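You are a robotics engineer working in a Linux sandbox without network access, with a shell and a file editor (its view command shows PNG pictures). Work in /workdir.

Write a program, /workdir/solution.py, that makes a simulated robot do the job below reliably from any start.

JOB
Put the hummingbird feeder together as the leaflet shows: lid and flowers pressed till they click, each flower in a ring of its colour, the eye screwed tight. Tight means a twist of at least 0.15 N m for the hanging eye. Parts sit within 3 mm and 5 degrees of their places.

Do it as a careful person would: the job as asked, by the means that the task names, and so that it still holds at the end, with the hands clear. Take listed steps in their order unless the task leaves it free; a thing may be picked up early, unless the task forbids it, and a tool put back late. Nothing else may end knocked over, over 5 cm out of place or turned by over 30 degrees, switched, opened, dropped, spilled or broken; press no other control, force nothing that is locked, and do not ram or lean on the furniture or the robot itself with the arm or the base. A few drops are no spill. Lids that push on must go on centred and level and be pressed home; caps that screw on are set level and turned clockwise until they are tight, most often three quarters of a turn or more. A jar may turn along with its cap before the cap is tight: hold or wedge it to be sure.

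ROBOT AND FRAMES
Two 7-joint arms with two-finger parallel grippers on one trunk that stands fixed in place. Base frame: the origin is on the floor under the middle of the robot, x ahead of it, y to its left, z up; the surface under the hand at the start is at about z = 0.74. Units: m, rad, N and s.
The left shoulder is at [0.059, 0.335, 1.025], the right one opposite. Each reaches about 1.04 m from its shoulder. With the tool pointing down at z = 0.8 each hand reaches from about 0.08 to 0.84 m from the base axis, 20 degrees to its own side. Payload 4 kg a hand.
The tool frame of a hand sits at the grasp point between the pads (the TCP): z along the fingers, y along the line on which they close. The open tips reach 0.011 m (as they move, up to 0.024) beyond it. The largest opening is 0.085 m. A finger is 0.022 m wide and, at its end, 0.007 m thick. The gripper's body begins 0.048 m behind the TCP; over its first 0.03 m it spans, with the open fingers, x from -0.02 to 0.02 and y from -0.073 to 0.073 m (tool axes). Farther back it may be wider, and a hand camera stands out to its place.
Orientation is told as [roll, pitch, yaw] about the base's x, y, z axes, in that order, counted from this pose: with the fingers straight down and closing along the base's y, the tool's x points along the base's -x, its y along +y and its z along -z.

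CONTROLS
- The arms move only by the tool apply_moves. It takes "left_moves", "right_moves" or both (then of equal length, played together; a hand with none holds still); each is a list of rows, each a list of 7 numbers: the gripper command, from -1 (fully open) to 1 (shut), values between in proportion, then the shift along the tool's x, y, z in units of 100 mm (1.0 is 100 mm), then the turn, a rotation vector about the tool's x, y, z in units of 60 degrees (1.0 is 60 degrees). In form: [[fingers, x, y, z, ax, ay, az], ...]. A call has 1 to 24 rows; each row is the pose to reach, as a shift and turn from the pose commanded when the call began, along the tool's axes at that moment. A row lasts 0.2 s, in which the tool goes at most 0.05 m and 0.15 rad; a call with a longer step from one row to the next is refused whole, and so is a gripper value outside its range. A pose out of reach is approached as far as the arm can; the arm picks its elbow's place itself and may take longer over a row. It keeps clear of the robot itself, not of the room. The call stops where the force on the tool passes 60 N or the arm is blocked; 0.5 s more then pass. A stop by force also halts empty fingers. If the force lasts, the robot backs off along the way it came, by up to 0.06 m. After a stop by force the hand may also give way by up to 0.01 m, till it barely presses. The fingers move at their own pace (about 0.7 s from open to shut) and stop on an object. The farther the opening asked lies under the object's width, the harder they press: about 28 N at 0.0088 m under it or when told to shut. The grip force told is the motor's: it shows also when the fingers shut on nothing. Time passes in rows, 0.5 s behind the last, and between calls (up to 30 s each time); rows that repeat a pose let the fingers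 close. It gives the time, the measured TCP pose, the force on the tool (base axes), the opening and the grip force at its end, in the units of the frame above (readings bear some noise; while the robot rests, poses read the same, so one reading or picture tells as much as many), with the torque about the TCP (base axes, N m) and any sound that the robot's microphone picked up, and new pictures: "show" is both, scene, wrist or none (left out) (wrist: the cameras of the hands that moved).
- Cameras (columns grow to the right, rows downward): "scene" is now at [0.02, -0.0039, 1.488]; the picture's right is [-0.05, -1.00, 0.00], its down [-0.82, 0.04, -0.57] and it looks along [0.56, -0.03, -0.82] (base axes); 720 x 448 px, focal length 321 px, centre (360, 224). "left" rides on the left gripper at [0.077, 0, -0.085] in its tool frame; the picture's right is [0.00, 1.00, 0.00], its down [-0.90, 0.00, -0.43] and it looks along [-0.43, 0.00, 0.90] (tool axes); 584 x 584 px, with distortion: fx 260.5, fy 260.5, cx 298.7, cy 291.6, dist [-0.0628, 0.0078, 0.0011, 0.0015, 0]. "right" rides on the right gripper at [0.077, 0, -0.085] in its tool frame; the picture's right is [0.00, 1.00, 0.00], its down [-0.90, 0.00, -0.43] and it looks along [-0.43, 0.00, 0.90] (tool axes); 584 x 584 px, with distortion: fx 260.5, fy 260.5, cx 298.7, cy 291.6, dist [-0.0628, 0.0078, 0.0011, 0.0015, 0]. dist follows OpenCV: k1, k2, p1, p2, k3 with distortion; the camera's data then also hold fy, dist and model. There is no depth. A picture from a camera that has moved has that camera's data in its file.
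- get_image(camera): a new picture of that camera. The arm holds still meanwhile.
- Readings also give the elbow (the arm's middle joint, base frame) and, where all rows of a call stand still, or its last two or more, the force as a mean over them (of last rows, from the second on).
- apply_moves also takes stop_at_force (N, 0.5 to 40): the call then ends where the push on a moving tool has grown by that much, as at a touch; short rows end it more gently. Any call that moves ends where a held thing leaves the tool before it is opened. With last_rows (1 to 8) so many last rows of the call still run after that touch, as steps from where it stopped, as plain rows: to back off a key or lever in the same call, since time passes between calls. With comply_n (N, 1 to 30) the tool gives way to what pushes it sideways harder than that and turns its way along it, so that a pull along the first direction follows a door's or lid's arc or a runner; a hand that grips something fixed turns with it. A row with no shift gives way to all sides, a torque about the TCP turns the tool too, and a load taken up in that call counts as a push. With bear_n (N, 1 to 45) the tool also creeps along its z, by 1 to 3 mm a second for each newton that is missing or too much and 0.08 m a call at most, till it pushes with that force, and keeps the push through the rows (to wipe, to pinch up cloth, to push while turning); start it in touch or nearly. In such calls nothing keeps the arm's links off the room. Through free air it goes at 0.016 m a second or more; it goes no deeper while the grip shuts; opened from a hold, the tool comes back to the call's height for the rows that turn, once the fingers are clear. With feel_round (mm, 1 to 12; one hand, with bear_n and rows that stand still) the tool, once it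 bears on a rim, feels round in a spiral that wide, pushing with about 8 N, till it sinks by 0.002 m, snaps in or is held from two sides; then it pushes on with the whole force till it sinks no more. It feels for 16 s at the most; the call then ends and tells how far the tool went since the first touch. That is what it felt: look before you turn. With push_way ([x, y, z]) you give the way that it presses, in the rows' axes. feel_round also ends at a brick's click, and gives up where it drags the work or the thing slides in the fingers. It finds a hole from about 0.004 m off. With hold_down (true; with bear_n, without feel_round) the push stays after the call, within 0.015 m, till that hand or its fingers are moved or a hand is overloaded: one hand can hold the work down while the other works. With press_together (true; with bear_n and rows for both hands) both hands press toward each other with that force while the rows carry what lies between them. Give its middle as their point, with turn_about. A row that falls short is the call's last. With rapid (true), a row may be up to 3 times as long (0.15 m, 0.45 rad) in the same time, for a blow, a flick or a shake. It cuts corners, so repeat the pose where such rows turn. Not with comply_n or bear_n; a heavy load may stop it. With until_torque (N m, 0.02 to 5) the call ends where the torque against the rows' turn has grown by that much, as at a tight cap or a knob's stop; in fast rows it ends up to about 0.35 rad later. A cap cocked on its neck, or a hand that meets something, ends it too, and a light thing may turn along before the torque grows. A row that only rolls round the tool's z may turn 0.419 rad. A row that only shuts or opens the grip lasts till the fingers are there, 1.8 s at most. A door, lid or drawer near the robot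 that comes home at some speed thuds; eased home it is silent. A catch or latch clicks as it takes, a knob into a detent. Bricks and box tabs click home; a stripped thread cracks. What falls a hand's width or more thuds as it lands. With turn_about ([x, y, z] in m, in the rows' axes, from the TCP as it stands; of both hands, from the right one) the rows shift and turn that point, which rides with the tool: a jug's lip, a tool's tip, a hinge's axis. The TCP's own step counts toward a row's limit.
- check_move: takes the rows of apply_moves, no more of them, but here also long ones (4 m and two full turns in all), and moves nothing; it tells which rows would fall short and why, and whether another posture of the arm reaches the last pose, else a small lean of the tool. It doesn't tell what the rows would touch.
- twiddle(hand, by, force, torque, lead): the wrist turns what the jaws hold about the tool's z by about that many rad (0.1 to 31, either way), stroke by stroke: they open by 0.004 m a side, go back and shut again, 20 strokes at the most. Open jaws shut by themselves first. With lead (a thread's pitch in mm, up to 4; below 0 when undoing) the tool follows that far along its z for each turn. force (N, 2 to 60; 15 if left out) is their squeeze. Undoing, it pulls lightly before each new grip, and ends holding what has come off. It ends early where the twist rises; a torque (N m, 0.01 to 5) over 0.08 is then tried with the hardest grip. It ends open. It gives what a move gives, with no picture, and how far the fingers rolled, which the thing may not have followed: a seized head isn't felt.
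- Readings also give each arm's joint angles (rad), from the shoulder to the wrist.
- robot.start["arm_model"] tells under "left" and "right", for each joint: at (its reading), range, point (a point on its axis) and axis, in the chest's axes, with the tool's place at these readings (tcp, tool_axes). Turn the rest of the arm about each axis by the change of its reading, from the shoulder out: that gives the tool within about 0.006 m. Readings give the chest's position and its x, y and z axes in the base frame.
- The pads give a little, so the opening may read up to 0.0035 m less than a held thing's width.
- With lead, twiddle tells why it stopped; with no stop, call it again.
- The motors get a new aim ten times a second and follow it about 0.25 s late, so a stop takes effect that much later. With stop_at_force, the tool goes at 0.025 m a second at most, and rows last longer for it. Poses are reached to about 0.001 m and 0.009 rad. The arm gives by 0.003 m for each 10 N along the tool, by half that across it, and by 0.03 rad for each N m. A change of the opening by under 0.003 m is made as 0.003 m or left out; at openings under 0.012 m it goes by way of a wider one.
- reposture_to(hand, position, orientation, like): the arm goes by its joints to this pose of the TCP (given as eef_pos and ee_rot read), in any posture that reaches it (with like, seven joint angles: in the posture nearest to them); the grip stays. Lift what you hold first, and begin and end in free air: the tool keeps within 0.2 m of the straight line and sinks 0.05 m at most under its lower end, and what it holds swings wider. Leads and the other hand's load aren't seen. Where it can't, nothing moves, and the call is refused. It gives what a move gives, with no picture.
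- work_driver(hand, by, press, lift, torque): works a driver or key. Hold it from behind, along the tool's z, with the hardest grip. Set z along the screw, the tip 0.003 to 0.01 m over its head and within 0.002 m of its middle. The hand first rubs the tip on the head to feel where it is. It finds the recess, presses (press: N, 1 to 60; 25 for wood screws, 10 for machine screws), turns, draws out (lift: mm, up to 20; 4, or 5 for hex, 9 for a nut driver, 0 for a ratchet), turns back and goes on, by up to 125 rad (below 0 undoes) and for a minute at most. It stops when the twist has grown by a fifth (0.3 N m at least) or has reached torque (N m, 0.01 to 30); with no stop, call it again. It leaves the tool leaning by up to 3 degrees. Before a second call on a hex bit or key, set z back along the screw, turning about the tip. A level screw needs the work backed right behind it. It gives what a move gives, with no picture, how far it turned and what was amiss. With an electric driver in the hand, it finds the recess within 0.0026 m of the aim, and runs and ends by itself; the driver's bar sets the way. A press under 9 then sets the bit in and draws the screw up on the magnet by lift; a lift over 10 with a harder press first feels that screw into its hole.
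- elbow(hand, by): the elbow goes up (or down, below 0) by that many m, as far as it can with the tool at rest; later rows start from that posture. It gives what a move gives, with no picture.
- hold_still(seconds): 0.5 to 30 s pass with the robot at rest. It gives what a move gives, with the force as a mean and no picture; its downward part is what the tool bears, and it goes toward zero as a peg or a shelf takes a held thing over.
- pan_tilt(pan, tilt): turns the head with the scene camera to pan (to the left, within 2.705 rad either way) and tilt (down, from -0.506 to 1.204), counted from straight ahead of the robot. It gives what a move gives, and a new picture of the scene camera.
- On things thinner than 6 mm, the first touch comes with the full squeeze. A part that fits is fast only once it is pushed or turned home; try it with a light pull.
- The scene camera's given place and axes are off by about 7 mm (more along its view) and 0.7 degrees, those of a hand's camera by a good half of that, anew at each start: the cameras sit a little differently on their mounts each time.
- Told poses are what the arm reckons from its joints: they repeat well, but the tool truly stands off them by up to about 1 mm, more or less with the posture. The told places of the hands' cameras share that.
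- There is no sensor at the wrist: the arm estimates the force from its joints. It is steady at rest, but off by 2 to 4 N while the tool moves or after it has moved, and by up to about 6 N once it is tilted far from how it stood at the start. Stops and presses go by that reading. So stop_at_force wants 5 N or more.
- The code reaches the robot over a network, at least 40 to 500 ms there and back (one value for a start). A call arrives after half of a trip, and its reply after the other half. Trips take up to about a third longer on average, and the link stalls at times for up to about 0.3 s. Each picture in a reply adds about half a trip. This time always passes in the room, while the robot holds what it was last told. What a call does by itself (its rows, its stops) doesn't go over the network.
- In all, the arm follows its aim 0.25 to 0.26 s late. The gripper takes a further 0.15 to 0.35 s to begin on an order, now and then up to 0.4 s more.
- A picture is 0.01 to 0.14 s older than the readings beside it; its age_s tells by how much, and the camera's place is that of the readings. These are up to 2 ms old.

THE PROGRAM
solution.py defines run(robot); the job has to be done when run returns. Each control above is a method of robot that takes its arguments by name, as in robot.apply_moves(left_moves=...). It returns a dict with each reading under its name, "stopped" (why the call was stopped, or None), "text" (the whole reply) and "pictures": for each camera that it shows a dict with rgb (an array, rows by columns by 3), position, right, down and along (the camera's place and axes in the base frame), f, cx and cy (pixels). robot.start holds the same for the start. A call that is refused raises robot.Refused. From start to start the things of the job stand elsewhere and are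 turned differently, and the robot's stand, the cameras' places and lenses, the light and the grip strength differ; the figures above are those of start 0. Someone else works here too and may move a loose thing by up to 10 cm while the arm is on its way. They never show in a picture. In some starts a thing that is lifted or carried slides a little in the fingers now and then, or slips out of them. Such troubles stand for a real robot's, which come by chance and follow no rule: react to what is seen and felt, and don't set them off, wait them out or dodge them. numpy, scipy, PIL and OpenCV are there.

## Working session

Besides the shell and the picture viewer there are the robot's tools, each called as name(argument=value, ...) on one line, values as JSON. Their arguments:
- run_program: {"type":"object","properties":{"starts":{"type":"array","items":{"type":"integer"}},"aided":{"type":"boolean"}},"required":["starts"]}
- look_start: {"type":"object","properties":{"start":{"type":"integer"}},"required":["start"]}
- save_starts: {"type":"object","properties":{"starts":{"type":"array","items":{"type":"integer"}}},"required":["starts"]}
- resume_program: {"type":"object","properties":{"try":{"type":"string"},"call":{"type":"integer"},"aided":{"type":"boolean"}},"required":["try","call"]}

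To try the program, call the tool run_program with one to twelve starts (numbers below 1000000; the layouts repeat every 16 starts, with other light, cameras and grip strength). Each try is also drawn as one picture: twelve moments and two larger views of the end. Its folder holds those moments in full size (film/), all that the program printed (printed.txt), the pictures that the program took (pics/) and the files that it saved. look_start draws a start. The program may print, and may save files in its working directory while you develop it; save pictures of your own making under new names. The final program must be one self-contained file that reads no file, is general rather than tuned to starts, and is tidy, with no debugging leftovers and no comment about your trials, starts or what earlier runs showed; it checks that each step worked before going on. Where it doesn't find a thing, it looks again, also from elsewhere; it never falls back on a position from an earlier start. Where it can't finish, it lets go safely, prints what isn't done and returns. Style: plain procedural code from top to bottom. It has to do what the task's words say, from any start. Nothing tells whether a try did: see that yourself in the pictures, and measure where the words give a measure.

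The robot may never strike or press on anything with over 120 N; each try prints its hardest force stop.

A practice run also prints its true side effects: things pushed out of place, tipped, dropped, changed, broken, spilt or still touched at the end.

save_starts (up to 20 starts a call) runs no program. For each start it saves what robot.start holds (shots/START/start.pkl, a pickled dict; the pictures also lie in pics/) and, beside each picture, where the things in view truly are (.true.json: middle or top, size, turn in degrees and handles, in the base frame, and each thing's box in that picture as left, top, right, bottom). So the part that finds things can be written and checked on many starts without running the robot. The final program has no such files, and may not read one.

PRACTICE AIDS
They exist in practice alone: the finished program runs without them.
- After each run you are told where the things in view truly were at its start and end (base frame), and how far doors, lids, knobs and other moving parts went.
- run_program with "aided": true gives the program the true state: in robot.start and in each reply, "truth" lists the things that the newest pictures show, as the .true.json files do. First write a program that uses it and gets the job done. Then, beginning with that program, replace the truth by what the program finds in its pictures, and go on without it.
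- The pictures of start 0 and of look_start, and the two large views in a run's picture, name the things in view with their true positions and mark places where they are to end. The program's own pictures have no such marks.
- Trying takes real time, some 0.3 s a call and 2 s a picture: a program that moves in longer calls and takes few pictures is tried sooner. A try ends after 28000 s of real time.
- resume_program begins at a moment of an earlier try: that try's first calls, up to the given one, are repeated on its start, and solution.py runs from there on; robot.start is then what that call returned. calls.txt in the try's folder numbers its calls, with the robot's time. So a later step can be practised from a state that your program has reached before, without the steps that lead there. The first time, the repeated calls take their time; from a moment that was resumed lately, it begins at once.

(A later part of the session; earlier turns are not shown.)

```bash
cd /workdir && cat src/25_shapes.py src/30_arms.py
```

```text
# ---------------------------------------------------------------- shapes

def turned(*profile):
    """Points on a convex solid of revolution, from (radius, height) pairs in mm."""
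    rings = [radius * heading(np.linspace(0, 2 * np.pi, 10 + int(radius), endpoint=False)) + height * UP
             for radius, height in profile]
    return np.vstack(rings) / 1000


def wire(path, radius):
    """Convex pieces of a wire that runs through the points of the path, all in mm."""
    ball = np.vstack([turned((radius, 0), (0.7 * radius, 0.7 * radius), (0.7 * radius, -0.7 * radius)),
                      np.outer([radius, -radius], UP) / 1000])[::2]
    return [np.vstack([ball + a / 1000, ball + b / 1000]) for a, b in zip(path, path[1:])]


# Each part as a list of convex pieces.
FLOWER_SHAPE = [turned((10, 12.5), (13.7, 19), (13.7, 25)), turned((2.5, 0), (4, 3), (4, 12))]
EYE_LOOP = wire(13.3 * heading(np.linspace(0, 2 * np.pi, 13))[:, [0, 2, 1]] + 31 * UP, 2.8)
PERCH_RIM = wire(96 * heading(np.linspace(0, 2 * np.pi, 37)) + 2.5 * UP, 2.5)
PERCH_SPOKES = [wire(np.outer(np.linspace(21, 96, 16), heading(k * THIRD)) + 2.5 * UP, 2.5) for k in range(3)]
SHAPES = {
    "dish": [turned((64, 0), (72, 32)), turned(*[(3.5, height) for height in range(30, 121, 6)])],
    "lid": [turned((14, 11), (14, 24)), turned((76, 0), (76, 11))],
    "yellow flower": FLOWER_SHAPE,
    "white flower": FLOWER_SHAPE,
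    "perch": sum(PERCH_SPOKES, [turned((19, 0), (19, 14))] + PERCH_RIM),
    "perch's rim": PERCH_RIM,
    "spacer": [turned((9, 0), (9, 12), (9, 24), (9, 35))],
    "moat": [turned((28, 0), (28, 12), (28, 24))],
    "eye": [turned((13, 0), (13, 16))] + EYE_LOOP,
    "eye's top": [turned((13, 15), (13, 16))] + EYE_LOOP,
}


def points_of(kind, pose):
    return apply(pose, np.vstack(SHAPES[kind]))


def middle_of(kind, pose):
    points = points_of(kind, pose)
    return (points.min(axis=0) + points.max(axis=0)) / 2


def resting(kind, place, tilt=0.0, turn=0.0):
    """The pose of a part that rests at that tilt, with its middle over the place and its lowest point on it."""
    pose = frame(rotvec=turn * UP) @ frame(rotvec=(tilt, 0, 0))
    return shifted(pose, place - np.append(middle_of(kind, pose)[:2], points_of(kind, pose)[:, 2].min()))


def ports_of(lid, height):
    """The middles of the lid's six ports; the even ones have the yellow rings."""
    return apply(lid, PORT_CIRCLE * heading(SIXTH * np.arange(6)) + height * UP)


def port_at(pose):
    """The port nearest to a pose that is given in the lid's own frame."""
    return int(np.rint(bearing_of(pose[:3, 3]) / SIXTH)) % 6


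def finger_reach(opening):
    """How far the finger tips lie beyond the TCP."""
    return np.sqrt(0.05715 ** 2 - (opening / 2 - 0.0049) ** 2) - 0.0325


def hand_boxes(opening):
    """The hand as boxes in the tool frame, each as its lowest and its highest corner."""
    pad, tip = opening / 2, finger_reach(opening)
    finger = np.array([[[-0.011, pad, tip - 0.015], [0.011, pad + 0.009, tip]],
                       [[-0.011, pad, tip - 0.037], [0.011, pad + 0.014, tip - 0.015]],
                       [[-0.02, pad - 0.004, -0.048], [0.02, pad + 0.04, tip - 0.036]]])
    body = np.array([[[-0.02, -0.073, -0.1], [0.02, 0.073, -0.048]],
                     [[-0.058, -0.02, -0.118], [-0.02, 0.02, -0.082]],
                     [[0.03, -0.014, -0.118], [0.096, 0.014, -0.085]],
                     [[0.03, -0.046, -0.17], [0.075, 0.046, -0.135]],
                     [[-0.042, -0.042, -0.36], [0.042, 0.042, -0.1]]])
    return np.sort(np.concatenate([finger, finger * [1, -1, 1], body]), axis=1)


def box_points(boxes, count):
    shares = np.stack(np.meshgrid(*[np.linspace(0, 1, count)] * 3), axis=-1).reshape(-1, 3)
    return boxes[:, :1] + shares * (boxes[:, 1:] - boxes[:, :1])


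def hand_points(pose, opening):
    return apply(pose, box_points(hand_boxes(opening), 4).reshape(-1, 3))


def clearance(pose, opening, obstacles):
    """The least distance between the hand and the obstacles' points."""
    near = apply(inv(pose), obstacles[norm(obstacles - apply(pose, [0, 0, -0.06]), axis=1) < 0.16])
    boxes = hand_boxes(opening)
    beyond = np.maximum(np.maximum(boxes[:, :1] - near, near - boxes[:, 1:]), 0)
    return np.sqrt(np.sum(beyond ** 2, axis=2).min(initial=1.0))


# ---------------------------------------------------------------- arms

def shoulder(hand):
    return np.array([0.059, 0.335 * SIDE[hand], 1.025])


def outward(hand, point):
    return bearing_of(point - shoulder(hand))


def shoulder_to_wrist(hand, pose):
    return apply(pose, [0, 0, -WRIST_TO_TCP]) - shoulder(hand)


def nearer_hand(point):
    return "left" if point[1] > -0.02 else "right"


def zyz_angles(rotations):
    return np.stack([np.arctan2(rotations[:, 1, 2], rotations[:, 0, 2]),
                     np.arccos(np.clip(rotations[:, 2, 2], -1, 1)),
                     np.arctan2(rotations[:, 2, 1], -rotations[:, 2, 0])], axis=1)


def postures(hand, pose):
    """Joint angles that reach the pose, for several swings of the elbow, with a cost for each: infinite where the
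    pose is out of reach. The wrist always bends the same way, since it can't be flipped over with a load."""
    swings = np.radians([5, 15, 25, 35, 45, 55])
    line = shoulder_to_wrist(hand, pose)
    span = norm(line)
    if not 0.27 < span < REACH:
        return np.zeros((len(swings), 7)), np.full(len(swings), np.inf)
    along = line / span
    across = np.cross(UP, along) / norm(along[:2])
    to_elbow = (UPPER_ARM ** 2 - FOREARM ** 2 + span ** 2) / (2 * span)
    bulge = np.outer(np.cos(swings), np.cross(along, across)) + np.outer(np.sin(swings), SIDE[hand] * across)
    elbows = to_elbow * along + np.sqrt(UPPER_ARM ** 2 - to_elbow ** 2) * bulge
    upper, fore, hinge = elbows / UPPER_ARM, (line - elbows) / FOREARM, np.cross(bulge, along)
    at_shoulder = zyz_angles(np.stack([np.cross(hinge, upper), hinge, upper], axis=2))
    at_elbow = np.arccos(np.sum(upper * fore, axis=1))
    at_wrist = zyz_angles(np.stack([np.cross(hinge, fore), hinge, fore], axis=1) @ pose[:3, :3] * [-1, -1, 1])
    side = SIDE[hand]
    joints = np.column_stack([at_shoulder, at_elbow, at_wrist]) * [-side, 1, side, 1, side, 1, side]
    spare = (JOINT_LIMITS - np.abs(joints)).min(axis=1)
    off_trunk = norm((shoulder(hand) + np.linspace(elbows, line, 4))[..., :2], axis=2).min(axis=0)
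    cost = (np.maximum(0.7 - spare, 0) * 4 + np.maximum(0.6 - joints[:, 5], 0) * 3 + np.abs(swings - 0.4) * 0.5
            + max(span - 0.66, 0) * 15 + np.maximum(0.28 - off_trunk, 0) * 25 + max(-0.45 - side * line[1], 0) * 15)
    return joints, np.where((spare > 0.15) & (off_trunk > 0.18), cost, np.inf)


def lifted(hand, pose):
    """The pose at travelling height, drawn in or pushed out as far as the arm needs there."""
    pose = shifted(pose, max(TRAVEL_Z - pose[2, 3], 0) * UP)
    line = shoulder_to_wrist(hand, pose)
    level = np.sqrt(np.clip(line @ line, 0.32 ** 2, 0.68 ** 2) - line[2] ** 2)
    return shifted(pose, (level - norm(line[:2])) * heading(bearing_of(line)))


def best_posture(hand, poses):
    """The cost of passing through the poses in one posture, and that posture's joint angles at the first."""
    joints, costs = zip(*(postures(hand, pose) for pose in poses))
    total = np.mean(costs, axis=0) + 0.3 * np.ptp(joints, axis=0).max(axis=1) ** 2
    return total.min(), joints[0][total.argmin()]


def effort(hand, *poses):
    """The cost of coming down from travelling height through the poses; infinite if the arm can't."""
    return best_posture(hand, [lifted(hand, poses[0]), *poses])[0]


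def pose_of(hand):
    pose = frame(bot.reply[hand + "_eef_pos"])
    pose[:3, :3] = Rotation.from_euler("xyz", bot.reply[hand + "_ee_rot"]).as_matrix() @ TOOL_DOWN
    return pose


def width_of(hand):
    return bot.reply[hand + "_gripper_width"]


def twist_of(hand):
    return bot.reply[hand + "_ft_torque"][2]


def call(control, **arguments):
    """Works a control of the robot, and notices when a held part is lost."""
    bot.reply = getattr(bot.robot, control)(**arguments)
    bot.sounds += str(bot.reply.get("heard", ""))
    if bot.reply["stopped"]:
        bot.aim = {hand: pose_of(hand) for hand in HANDS}
    for hand, held in bot.held.items():
        if held and width_of(hand) < held.width / 2:
            bot.held[hand], bot.last_place = None, pose_of(hand)
            raise Trouble(f"the {held.kind} slipped out of the {hand} hand")
    return bot.reply


def play(hand, steps, **options):
    """Plays rows given as (shift, rotation vector) in the tool's axes. Returns why they stopped, if they did."""
    fingers = 1 - 2 * bot.opening[hand] / FULL_OPENING
    rows = [[float(v) for v in (fingers, *(shift * 10), *(turn / np.radians(60)))] for shift, turn in steps]
    return call("apply_moves", **{hand + "_moves": rows}, **options)["stopped"]


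def rest(hand, rows=1, **options):
    return play(hand, [(np.zeros(3), np.zeros(3))] * rows, **options)


def move(hand, target, step=0.04, swing=0.14, **options):
    """Moves the tool in a straight line. Returns why it stopped early, if it did."""
    while True:
        way = inv(bot.aim[hand]) @ target
        shift, turn = way[:3, 3], rotvec_of(way)
        count = int(max(norm(shift) / step, norm(turn) / swing)) + 1
        shares = np.minimum(np.arange(1, min(count + 1, 24) + 1) / count, 1)
        stopped = play(hand, [(shift * share, turn * share) for share in shares], **options)
        aim = bot.aim[hand] @ frame(shift * shares[-1], turn * shares[-1])
        gap = inv(aim) @ pose_of(hand)
        # Rows count from the commanded pose, which isn't told: it is tracked, and drawn toward the measured one.
        astray = stopped or norm(gap[:3, 3]) > 0.003 or norm(rotvec_of(gap)) > 0.03
        bot.aim[hand] = pose_of(hand) if astray else aim @ frame(gap[:3, 3] / 4, rotvec_of(gap) / 4)
        if stopped or shares[-1] == 1:
            return stopped


def off_by(hand, target):
    gap = inv(target) @ pose_of(hand)
    return max(norm(gap[:3, 3]), 0.05 * norm(rotvec_of(gap)))


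def go(hand, target, tolerance=0.004, **options):
    """Moves through free air, and makes sure that the tool has arrived."""
    for _ in range(3):
        if move(hand, target, **options):
            raise Trouble(f"the {hand} hand was stopped: {bot.reply['stopped']}")
        if off_by(hand, target) < tolerance:
            return
    if off_by(hand, target) > 0.004:
        raise Trouble(f"the {hand} hand fell short")


def set_opening(hand, opening):
    if bot.opening[hand] != min(opening, FULL_OPENING):
        bot.opening[hand] = min(opening, FULL_OPENING)
        rest(hand, 2)


def rise(hand):
    here = pose_of(hand)
    if here[2, 3] < CARRY_Z - 0.015:
        move(hand, shifted(here, (CARRY_Z - here[2, 3]) * UP))


def straight_way(hand, target):
    """Poses on a straight line to the target that the arm can follow, turning either way round; None if it can't."""
    here = pose_of(hand)
    short = wrapped(2 * np.arctan2(*Rotation.from_matrix((target @ inv(here))[:3, :3]).as_quat()[2:]))
    tipping = rotvec_of(inv(frame(rotvec=short * UP) @ here) @ target)
    for turn in (short, short - np.copysign(2 * np.pi, short)):
        change = np.append((target - here)[:3, 3], turn * UP)
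        way = [nudged(here, share * change) @ frame(rotvec=share * tipping) for share in np.arange(1, 19) / 18]
        joints, costs = zip(*(postures(hand, pose) for pose in way))
        now = np.broadcast_to(bot.reply[hand + "_joint angles"], joints[0].shape)
        smooth = np.abs(np.diff([now, *joints], axis=0)).max(axis=(0, 2)) < 1
        if np.any(smooth & np.isfinite(np.sum(costs, axis=0))):
            return way[2::3] if norm(tipping) > 0.7 else way[5::6] if abs(turn) > 1.2 else way[-1:]
    return None


def carry_to(hand, target):
    """Carries a load along a straight line, on which it stays upright and low. The elbow tends to sink as the wrist
    turns, and is raised again. Returns whether the tool has arrived."""
    for pose in straight_way(hand, target) or []:
        if move(hand, pose) or off_by(hand, pose) > 0.01:
            break
        if bot.reply[hand + "_elbow"][2] < LOWEST_ELBOW:
            call("elbow", hand=hand, by=LOWEST_ELBOW + 0.1 - bot.reply[hand + "_elbow"][2])
    return off_by(hand, target) < 0.01


def swing_to(hand, poses):
    """Brings the arm over the first of the poses, in a posture that suits them all. Returns whether it found a way."""
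    via = lifted(hand, poses[0])
    cost, joints = best_posture(hand, [via, *poses])
    if not np.isfinite(cost):
        return False
    if pose_of(hand)[2, 3] < TRAVEL_Z - 0.01:
        move(hand, lifted(hand, pose_of(hand)))
    orientation = Rotation.from_matrix(via[:3, :3] @ TOOL_DOWN).as_euler("xyz")
    try:
        call("reposture_to", hand=hand, position=via[:3, 3].tolist(), orientation=orientation.tolist(),
             like=joints.tolist())
    except bot.robot.Refused:
        return False
    bot.aim[hand] = pose_of(hand)
    return not bot.reply["stopped"]


def park(hand):
    """Takes an empty hand out of the way of the other."""
    place = tool_pose([0.27, 0.48 * SIDE[hand], 1.08], 0.35 * SIDE[hand], 0)
    if off_by(hand, place) > 0.02:
        rise(hand)
        swing_to(hand, [place])
        go(hand, place)


def travel_easiest(hand, ways, alone=True):
    """Of several ways, each an extra cost and a list of poses, takes the easiest that the arm finds, as far as its
    first pose, which lies above the things on the table. Returns that way's poses."""
    if alone:
        park(OTHER[hand])
    rise(hand)
    costs = [extra + effort(hand, *poses) for extra, poses in ways]
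    ways = [ways[index][1] for index in np.argsort(costs)[:4] if np.isfinite(costs[index])]
    at_ease = [tool_pose([0.42, 0.2 * SIDE[hand], TRAVEL_Z], 0, 0)]
    for poses in ways + [at_ease] + ways:
        if bot.held[hand] and carry_to(hand, poses[0]) or swing_to(hand, poses):
            go(hand, poses[0])
            if poses is not at_ease:
                return poses
    raise Trouble(f"the {hand} arm finds no way there")


def travel(hand, *poses, alone=True):
    travel_easiest(hand, [(0, poses)], alone)
```

```bash
cd /workdir && cat src/40_pictures.py src/45_measuring.py
```

```text
# ---------------------------------------------------------------- pictures

def view_from(picture, mount, hidden):
    """A picture with its camera. Colours are put on a scale that spreads out the highlights and the shadows;
    a fourth channel is 0 where the convex pieces in `hidden` cover the picture."""
    told = frame(picture["position"])
    told[:3, :3] = Rotation.from_matrix(np.column_stack([picture[k] for k in ("right", "down", "along")])).as_matrix()
    view = SimpleNamespace(told=told, pose=told @ mount, dist=picture["dist"],
                           focal=np.array([picture["f"], picture["fy"]]),
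                           middle=np.array([picture["cx"], picture["cy"]]))
    rgb = cv2.GaussianBlur(picture["rgb"].astype(np.float32), (0, 0), 0.6)
    free = np.ones(rgb.shape[:2], np.uint8)
    for piece in hidden:
        cv2.fillConvexPoly(free, cv2.convexHull(project(view, piece).astype(np.int32)), 0)
    view.image = np.dstack([np.log((rgb + 10) / (290 - rgb)), cv2.erode(free, np.ones((13, 13)))]).astype(np.float32)
    return view


def unmasked(view):
    return SimpleNamespace(**{**vars(view), "image": np.maximum(view.image, np.float32([-9, -9, -9, 1]))})


def look(hand):
    tool = pose_of(hand)
    hidden = [apply(tool, box) for box in box_points(hand_boxes(width_of(hand))[:7], 3)]
    if bot.held[hand]:
        hidden += [apply(tool @ bot.held[hand].pose, piece) for piece in SHAPES[bot.held[hand].kind]]
    return view_from(bot.robot.get_image(camera=hand)["pictures"][hand], bot.mount[hand], hidden)


def project(view, points):
    local = apply(inv(view.pose), points)
    depth = np.maximum(local[..., 2], 0.3 * norm(local, axis=-1))
    x, y = local[..., 0] / depth, local[..., 1] / depth
    k1, k2, p1, p2, k3 = view.dist
    r2 = x * x + y * y
    radial = 1 + r2 * (k1 + r2 * (k2 + r2 * k3))
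    bent = [x * radial + 2 * p1 * x * y + p2 * (r2 + 2 * x * x), y * radial + 2 * p2 * x * y + p1 * (r2 + 2 * y * y)]
    return np.stack(bent, axis=-1) * view.focal + view.middle


def sample(image, pixels):
    flat = pixels.astype(np.float32).reshape(-1, pixels.shape[-2], 2)
    return cv2.remap(image, flat, None, cv2.INTER_LINEAR).reshape(*pixels.shape[:-1], -1)


def grid(middle, count, pitch):
    """A level square of points around the middle, x along the columns and y along the rows."""
    steps = np.arange(-count, count + 1) * pitch
    return middle + np.stack(np.meshgrid(steps, steps, [0.0]), axis=-1)[:, :, 0]


def on_level(view, points, level):
    """Where the camera's lines of sight through the points meet that height."""
    eye = view.pose[:3, 3]
    return eye + (points - eye) * ((level - eye[2]) / (points[..., 2:] - eye[2]))


def tones(view, middle, count, pitch):
    """The picture as seen from above on a level, with maps from 0 to 1 of the parts' colours.
    Colours are judged against the green of the table top nearby, which evens out light and exposure."""
    below = grid(np.append(view.pose[:2, 3], TABLE), 30, 0.008)
    table = sample(view.image, project(view, below)).reshape(-1, 4)
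    table = table[table[:, 3] > 0.9, :3]
    if len(table) < 300:
        raise Trouble("the table top isn't in view")
    green = table @ [-1, 2, -1]
    table = table[green > np.percentile(green, 90) - 0.2]
    points = grid(middle, count, pitch)
    image = sample(view.image, project(view, points))
    seen = image[..., 3] > 0.99
    red, light, blue = np.moveaxis(image[..., :3] - np.median(table, axis=0), 2, 0)
    warm, yellow = red - light, light - blue
    hue = yellow - 0.7 * warm
    plain = (seen & (np.abs(warm) < 0.2) & (np.abs(yellow) < 0.25) & (np.abs(light + 0.2) < 0.9)).astype(np.float32)
    box = (int(0.08 / pitch),) * 2
    light = light - cv2.blur(light * plain, box) / (cv2.blur(plain, box) + 0.02)

    def ramp(value, threshold, width):
        return np.clip((value - threshold) / width + 0.5, 0, 1) * seen

    bright = ramp(light, 0.55, 0.4) * ramp(-warm, -0.8, 0.2)
    return {"points": points, "seen": seen.astype(np.float32), "table": plain, "hue": hue, "light": light,
            "red": ramp(warm - 0.7 * yellow, 0.75, 0.4),
            "yellow": ramp(hue, 0.2, 0.2),
            "white": bright * ramp(-yellow, -0.18, 0.15),
            "bright": np.maximum(bright, ramp(hue, 0.2, 0.2)),
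            "dark": ramp(-light, 0.45, 0.7) * ramp(-warm, -0.75, 0.2),
            "black": ramp(1.5 * warm - light, 0.95, 0.5) * ramp(-warm, -0.6, 0.2) * ramp(-yellow, -0.25, 0.15)}


def ring_mean(values, seen, inner, outer):
    """For each pixel, the mean of the values that are seen in a ring round it; radii in pixels."""
    radius = norm(grid(np.zeros(3), int(outer), 1.0), axis=2)
    ring = ((inner <= radius) & (radius <= outer)).astype(np.float32)
    total, count = (cv2.filter2D(image, -1, ring / ring.sum(), borderType=cv2.BORDER_CONSTANT)
                    for image in (values, seen))
    return total / np.maximum(count, 0.65)


def spot_large(view, kind):
    """The place of the dish, lid or perch over the table, and how clearly it shows: about 1 at best."""
    tone, heights, inner, outer = LARGE[kind]
    pitch, found = 0.002, []
    for height in heights:
        maps = tones(view, np.append(view.pose[:2, 3], TABLE + height), 190, pitch)
        score = ring_mean(maps[tone], maps["seen"], inner / pitch, outer / pitch)
        score -= ring_mean(maps[tone], maps["seen"], outer / pitch + 2, outer / pitch + 6)
        best = np.unravel_index((score * (maps["points"][..., 0] > TABLE_EDGE)).argmax(), score.shape)
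        found.append((maps["points"][best] - height * UP, score[best]))
    return max(found, key=lambda spot: spot[1])


def spot_small(view):
    """The flowers, spacers, moats and eyes that the picture seems to show, as (kind, rough middle)."""
    pitch = 0.001
    maps = tones(view, np.append(view.pose[:2, 3], TABLE + 0.016), 300, pitch)
    found = []
    for tone, thinnest in (("bright", 3), ("yellow", 3), ("white", 7), ("black", 7), ("red", 7)):
        mask = cv2.morphologyEx((maps[tone] > 0.5).astype(np.uint8), cv2.MORPH_OPEN,
                                cv2.getStructuringElement(cv2.MORPH_ELLIPSE, (thinnest, thinnest)))
        for outline in cv2.findContours(mask, cv2.RETR_LIST, cv2.CHAIN_APPROX_NONE)[0]:
            (column, row), radius = cv2.minEnclosingCircle(outline)
            area = -cv2.contourArea(outline, oriented=True)
            if not 4 < radius < 42 or area < 1.1 * radius ** 2:
                continue
            around = np.array([column, row]) + (radius + 5) * heading(np.linspace(0, 2 * np.pi, 36))[None, :, :2]
            outside = {name: sample(maps[name], around).mean() for name in ("seen", "table", "red", "white", "light")}
            within = cv2.fillPoly(np.zeros_like(mask), [outline], 1) > 0
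            inside = {name: maps[name][within].mean() for name in ("hue", "dark", "light")}
            inside["hole"] = hole_area(maps, column, row)
            kind = small_kind(tone, radius, area, inside, outside)
            if kind and outside["seen"] > 0.85:
                found.append((kind, maps["points"][int(row), int(column)]))
    return found


def hole_area(maps, column, row):
    """How many pixels near that one are as dark as a hole. A flower has only a small dot; a thumb nut, which
    looks much like it, has a bore."""
    return np.sum(cv2.getRectSubPix(maps["light"], (13, 13), (column, row)) < -0.5)


def small_kind(tone, radius, area, inside, outside):
    """What a patch of colour may be, from its size in mm and from what lies in it and round it."""
    if tone == "red":
        return "moat" if radius > 24 and outside["table"] > 0.4 else None
    if tone == "black":
        return "spacer" if radius < 27 and inside["light"] < -1.1 and outside["table"] > 0.6 else None
    if outside["white"] > 0.4 or area < 330 or inside["hue"] < -0.55:
        return None
    if radius > 18 and inside["dark"] > 0.1 and inside["hue"] > 0:
        return "eye" if radius < 32 and outside["table"] + outside["red"] > 0.3 else None
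    distinct = inside["hue"] > 0.4 or inside["light"] - outside["light"] > 1.05 or area > 2.25 * radius ** 2
    return flower_of(inside["hue"]) if distinct and radius < 23 and inside["hole"] < BORE else None


def flower_of(hue):
    return "yellow flower" if hue > 0.08 else "white flower"


def flower_shown(views, pose):
    """Which of the two kinds the flower in that pose is."""
    return flower_of(np.mean([np.median(tones(view, apply(pose, 0.016 * UP), 45, 0.001)["hue"][39:52, 39:52])
                              for view in views]))


def round_centre(view, guess, inner, outer, search):
    """The common centre of the round edges between two radii, on the level of the guess, whatever their colours.
    Also tells for what share of the way round the clearest of them shows."""
    pixel = norm(guess - view.pose[:3, 3]) / view.focal[0]
    pitch = pixel / 2
    count = int((outer + search) / pitch) + 12
    flat = sample(view.image, project(view, grid(guess, count, pitch)))
    radii = np.arange(inner, outer + pixel / 2, 0.8 * pixel)
    spokes = radii[:, None, None] * heading(np.linspace(0, 2 * np.pi, 40, endpoint=False))[:, :2] / pitch
    centre = np.zeros(3)
    for steps, step in ((int(search / pixel) + 1, pixel), (3, pixel / 3), (3, pixel / 9)):
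        centres = grid(centre, steps, step).reshape(-1, 3)
        rings = sample(flat, (count + centres[:, None, None, :2] / pitch + spokes).reshape(len(centres), -1, 2))
        rings = rings.reshape(len(centres), len(radii), -1, 4)
        slopes = np.diff(rings[..., :3], axis=1) * (np.minimum(rings[:, 1:, :, 3:], rings[:, :-1, :, 3:]) > 0.99)
        slopes /= np.sqrt(np.einsum("...c,...c", slopes, slopes)[..., None] + 0.25 ** 2)
        agreement = np.sum(slopes.mean(axis=2) ** 2, axis=2)
        best = agreement.sum(axis=1).argmax()
        centre = centres[best]
    return guess + centre, np.sqrt(agreement[best].max())


# ---------------------------------------------------------------- measuring

def misses(pose, sightings):
    """By how many pixels a part in that pose misses its sightings, each a (view, point on the part, pixel)."""
    return np.array([project(view, apply(pose, point)) - pixel for view, point, pixel in sightings])


def adjusted(pose, sightings, leeway):
    """The pose that best explains the sightings, given how far it may shift along and turn about x, y and z."""
    def errors(shares):
        return np.append(misses(nudged(pose, shares * leeway), sightings), 0.3 * shares)

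    return nudged(pose, least_squares(errors, np.zeros(6), loss="soft_l1", f_scale=0.5).x * leeway)


def sighting(view, pose, mark, offset=(0, 0, 0), search=0.005):
    """A round mark of a part that is roughly in that pose, and how clearly it shows."""
    height, inner, outer = mark
    point = offset + height * UP
    centre, clarity = round_centre(view, apply(pose, point), inner, outer, search)
    return (view, point, project(view, centre)), clarity


def rough_lid(view, level):
    """The pose of a level lid at that height, up to a sixth of a turn, from the pattern of its rings or flowers."""
    pitch = 0.002
    maps = tones(view, np.append(view.pose[:2, 3], level + RING[0]), 140, pitch)
    red, seen = maps["red"], maps["seen"]
    ports = np.minimum(ring_mean(seen - red, seen, 2, 4.5), ring_mean(red, seen, 8, 10))
    best, pose = 0, None
    for turn in np.arange(0, SIXTH, 0.035):
        pattern = np.zeros((61, 61), np.float32)
        columns, rows, _ = np.rint(30 + ports_of(frame(rotvec=turn * UP), 0) / pitch).astype(int).T
        pattern[rows, columns] = 1
        score = cv2.filter2D(ports, -1, pattern, borderType=cv2.BORDER_CONSTANT)
        if score.max() > best:
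            best, pose = score.max(), frame(maps["points"].reshape(-1, 3)[score.argmax()] - RING[0] * UP, turn * UP)
    if best < 2:
        raise Trouble("the lid isn't in view")
    return pose


def is_covered(view, top):
    """Whether a flower's head seems to lie round that point: it is bright farther out than a ring of the lid is."""
    circles = top + np.array([0.0075, 0.011, 0.02])[:, None, None] * heading(ALL_ROUND)
    inner, edge, outer = sample(view.image, project(view, circles))[..., 1]
    return np.mean(edge > (np.percentile(inner, 80) + np.percentile(outer, 30)) / 2) > 0.5


def port_sightings(view, lid):
    """For each port that shows: the sighting of its ring, or of the dot of the flower that sits in it."""
    found = {}
    for port, offset in enumerate(ports_of(np.eye(4), 0)):
        foot = offset + (FLOWER["seat"] - PARTS["lid"].seat) * UP
        seen, clarity = sighting(view, lid, RING, offset)
        if clarity < 0.8 and is_covered(view, apply(lid, foot + DOT[0] * UP)):
            seen, clarity = sighting(view, lid, DOT, foot)
        if clarity > 0.68:
            found[port] = seen
    return found


def measure_lid(views, level, leeway):
    """The lid's pose with its x toward a yellow ring, and for each port that shows whether a flower sits in it."""
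    lid = rough_lid(views[0], level)
    for _ in range(2):
        ports = [pair for view in views for pair in port_sightings(view, lid).items()]
        if len(ports) < 3:
            raise Trouble("too few of the lid's ports are in view")
        lid = adjusted(lid, [seen for _, seen in ports], leeway)
    ports = [(port, seen) for port, seen in ports if norm(misses(lid, [seen])) < 2]
    hues, filled = ([], []), {}
    for port, (view, point, _) in ports:
        colours = sample(view.image, project(view, apply(lid, point + 0.008 * heading(ALL_ROUND)))[None])[0]
        hues[port % 2].append(np.median(colours[:, 1] - colours[:, 2]))
        filled[port] = point[2] > RING[0]
    if len(filled) < 3 or not all(hues):
        raise Trouble("too few of the lid's ports are in view")
    first = int(np.mean(hues[1]) > np.mean(hues[0]))
    return lid @ frame(rotvec=first * SIXTH * UP), {(port - first) % 6: full for port, full in filled.items()}


def measure_feeder(*views):
    """Brings the feeder's pose up to date. Returns, for each port that shows, whether it is filled."""
    lid, filled = measure_lid(views, TABLE + PARTS["lid"].seat, np.array([0.02, 0.02, 0, 0, 0, 0.3]))
    thirds = int(np.rint(bearing_of((inv(lid) @ bot.feeder)[:3, 0]) / THIRD))
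    bot.feeder = lid @ frame(rotvec=thirds * THIRD * UP)
    return {(port - 2 * thirds) % 6: full for port, full in filled.items()}


def measure_dish(view):
    place, clarity = spot_large(view, "dish")
    if clarity < 0.4:
        raise Trouble("the dish isn't in view")
    height, inner, outer = DISH_RIM
    return frame(round_centre(view, place + height * UP, inner, outer, 0.006)[0] - height * UP)


def measure_round(views, kind, pose, leeway):
    """The pose of an upright part from the round edges on its top; None if they don't show in every view."""
    seen, clarities = zip(*(sighting(view, pose, PARTS[kind].mark, search=0.008) for view in views))
    pose = adjusted(pose, seen, leeway)
    return pose if min(clarities) > 0.5 and np.abs(misses(pose, seen)).max() < 2.5 else None


def spokes(view, perch):
    """The turn that brings the perch's x onto a spoke, and how clearly two of the three show: 0.8 at best.
    They can be as light as what lies behind them, so hue counts for more than brightness."""
    angles = np.radians(np.arange(0, 360, 0.5))
    along = np.linspace(0.034, 0.088, 19)[:, None, None] * heading(angles) + 0.003 * UP
    strips = np.array([sample(view.image, project(view, apply(perch, along + side * heading(angles + np.pi / 2))))
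                       for side in (-0.005, -0.0012, 0, 0.0012, 0.005)])
    colours = strips[..., :3] @ np.array([[1 / 3, 2.5, 0], [1 / 3, -2.5, 2.5], [1 / 3, 0, -2.5]])
    left, right = colours[1:4].mean(axis=0) - colours[[0, 4]]
    ridge = np.sqrt(np.clip(np.sum(left * right, axis=2), 0, 0.64)) * (strips[..., 3].min(axis=0) > 0.99)
    score = np.median(np.percentile(ridge, 35, axis=0).reshape(3, -1), axis=0)
    near = score.argmax() + np.arange(-8, 9)
    weights = np.maximum(score[near % len(score)] - score.max() / 2, 1e-9)
    return np.radians(0.5) * np.average(near, weights=weights), score.max()


def measure_perch(view, rough):
    """The pose of the perch near the rough one, with its x along a spoke; None if it doesn't show there."""
    pose = measure_round([view], "perch", rough, ANY_SHIFT * [1, 1, 0, 0, 0, 0])
    if pose is None:
        return None
    turn, clarity = spokes(view, pose)
    return pose @ frame(rotvec=turn * UP) if clarity > 0.3 else None


def shows_spacer(views, seat):
    """Whether the spacer is in its seat: what shows round the rod there is then far less red than the lid."""
    circles = np.array([apply(bot.feeder, 0.07 * heading(ALL_ROUND) + RING[0] * UP),
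                        apply(seat, 0.007 * heading(ALL_ROUND) + 0.0175 * UP)])
    lid, tube = np.mean([np.median(sample(view.image, project(view, circles))[..., 0], axis=1) for view in views], 0)
    return lid - tube > 1.25


def shows_well(view, moat):
    """Whether the moat in that place has its open side up: its tube is then lighter than the well round it."""
    circles = middle_of("moat", moat) + 0.012 * UP + np.array([0.0062, 0.017])[:, None, None] * heading(ALL_ROUND)
    tube, well = np.median(sample(view.image, project(view, circles))[..., 0], axis=1)
    return tube - well > 0.12


def shows_dot(view, flower):
    """Whether a dark dot lies where a flower in that pose has one."""
    patch = sample(view.image, project(view, grid(apply(flower, DOT[0] * UP), 7, 0.0005)))[..., 1]
    return np.percentile(patch, 75) - patch.min() > 0.8


def silhouette(view, points, kind, pose):
    """The part in that pose as the view would show it, drawn on a level grid of points."""
    canvas = np.zeros(points.shape[:2], np.float32)
    corner, pitch = points[0, 0], points[0, 1, 0] - points[0, 0, 0]
    for piece in SHAPES[kind]:
        pixels = (on_level(view, apply(pose, piece), corner[2]) - corner)[:, :2] / pitch
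        cv2.fillConvexPoly(canvas, cv2.convexHull(np.rint(pixels * 16).astype(np.int32)), 1.0, shift=4)
    return canvas


def likeness(evidence, kind, pose, search=0):
    """How well the part's silhouettes match the evidence of the views, at shifts of up to so many pixels."""
    size = 0.012 + np.ptp(np.vstack(SHAPES[kind]), axis=0).max() * 0.6
    total = 0
    for view, points, shown in evidence:
        corner, pitch = points[0, 0], points[0, 1, 0] - points[0, 0, 0]
        half = int(size / pitch)
        middle = (on_level(view, middle_of(kind, pose), corner[2]) - corner)[:2] / pitch
        column, row = np.clip(np.rint(middle), half + search, len(points) - half - search - 1).astype(int)
        drawn = silhouette(view, points[row - half:row + half + 1, column - half:column + half + 1], kind, pose)
        half += search
        total += cv2.matchTemplate(shown[row - half:row + half + 1, column - half:column + half + 1], drawn,
                                   cv2.TM_CCOEFF_NORMED)
    return total / len(evidence)


def evidence_of(views, kind, place, pitch):
    """For each view: a level grid round the place, and how much each point of it looks like the part."""
    maps = [tones(view, place, int((0.2 if kind in LARGE else 0.095) / pitch), pitch) for view in views]
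    return [(view, tone["points"], np.float32(tone[PARTS[kind].tone] + (tone["seen"] - tone["table"]) / 2))
            for view, tone in zip(views, maps)]


def best_of(evidence, kind, poses):
    """Of several poses, the one that matches best when it is shifted by up to 24 pixels, as shifted."""
    search, pitch = 24, np.diff(evidence[0][1][0, :2, 0])
    scores = np.array([likeness(evidence, kind, pose, search) for pose in poses])
    index, row, column = np.unravel_index(scores.argmax(), scores.shape)
    return shifted(poses[index], pitch * np.array([column - search, row - search, 0]))


def refined(evidence, kind, pose, leeway):
    """The pose nearby whose silhouettes match best, and how well: 1 at best."""
    steps = np.diag(leeway)[np.flatnonzero(leeway)]
    best = minimize(lambda shares: -likeness(evidence, kind, nudged(pose, shares @ steps)).max(), np.zeros(len(steps)),
                    method="Nelder-Mead", options={"initial_simplex": np.eye(len(steps) + 1, len(steps)),
                                                   "xatol": 0.05, "fatol": 0.002, "maxfev": 150})
    return nudged(pose, best.x @ steps), -best.fun


def match_small(views, kind, place):
    """How a small part near the place rests, if it is of that kind: its pose and how well that matches.
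    Its top has to show what belongs there: a round mark, a flower's dot, the moat's well or its underside."""
    rough, fine = (evidence_of(views, kind, np.append(place[:2], TABLE + 0.016), pitch) for pitch in (0.001, 0.0005))
    fits = []
    for tilt in PARTS[kind].rests:
        round_only = tilt % 180 == 0 and kind != "eye"
        poses = [resting(kind, np.append(place[:2], TABLE + height), np.radians(tilt), turn)
                 for turn, height in product([0] if round_only else ALL_ROUND, (0, 0.012, 0.024, 0.036))]
        leeway = np.array([0.002, 0.002, 0.004, 0, 0, 0 if round_only else 0.12])
        pose, score = refined(fine, kind, best_of(rough, kind, poses), leeway)
        if tilt == 0 and PARTS[kind].mark:
            marked = measure_round(views, kind, pose, ANY_SHIFT)
            if marked is not None and marked[2, 3] > TABLE - 0.0035:
                pose, score = marked, max(likeness(fine, kind, marked).max() + 0.08, 0.76)
            else:
                score -= 0.08
        above = points_of(kind, pose)[:, 2].min() - TABLE
        if above < 0.003 and (tilt > 0 or not PARTS[kind].mark):
            pose, score = refined(fine, kind, shifted(pose, -above * UP), leeway * [1, 1, 0, 1, 1, 1])
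        if kind in FLOWERS and 0 < tilt < 90 and not shows_dot(views[0], pose):
            score -= 0.08
        if kind == "moat" and round_only and shows_well(views[0], pose) != (tilt == 0):
            score -= 0.3
        fits.append((pose, score - 0.03 * (above > 0.007)))
    return max(fits, key=lambda fit: fit[1])


def match_perch(views, place):
    """The rough pose of the perch near the place, from its rim. It may lie flat, lean on something or lie on top."""
    evidence = evidence_of(views, "perch", np.append(place[:2], TABLE + 0.025), 0.002)
    poses = [resting("perch's rim", np.append(place[:2], TABLE + height), tilt, turn)
             for (height, tilt), turn in product(((0, 0.03), (0, 0.2), (0, 0.35), (0.03, 0.1)), ALL_ROUND[::2])]
    pose, _ = refined(evidence, "perch's rim", best_of(evidence, "perch's rim", poses),
                      np.array([0.003, 0.003, 0.006, 0.06, 0.06, 0]))
    return frame(np.append(pose[:2, 3], TABLE)) if pose[2, 3] < TABLE + 0.004 else pose


def match_eye(views):
    """The pose of the eye if it stands on the rod, else None. Its sides mirror the moat, so only its top counts."""
    seat = frame(np.append(bot.feeder[:2, 3], TABLE + PARTS["eye"].seat))
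    evidence = evidence_of(views, "eye", middle_of("eye", seat), 0.0005)
    pose = max((seat @ frame(rotvec=turn * UP) for turn in ALL_ROUND[:12]),
               key=lambda pose: likeness(evidence, "eye's top", pose).max())
    pose, score = refined(evidence, "eye's top", pose, np.array([0.001, 0.001, 0.003, 0, 0, 0.15]))
    return pose if score > 0.45 else None
```

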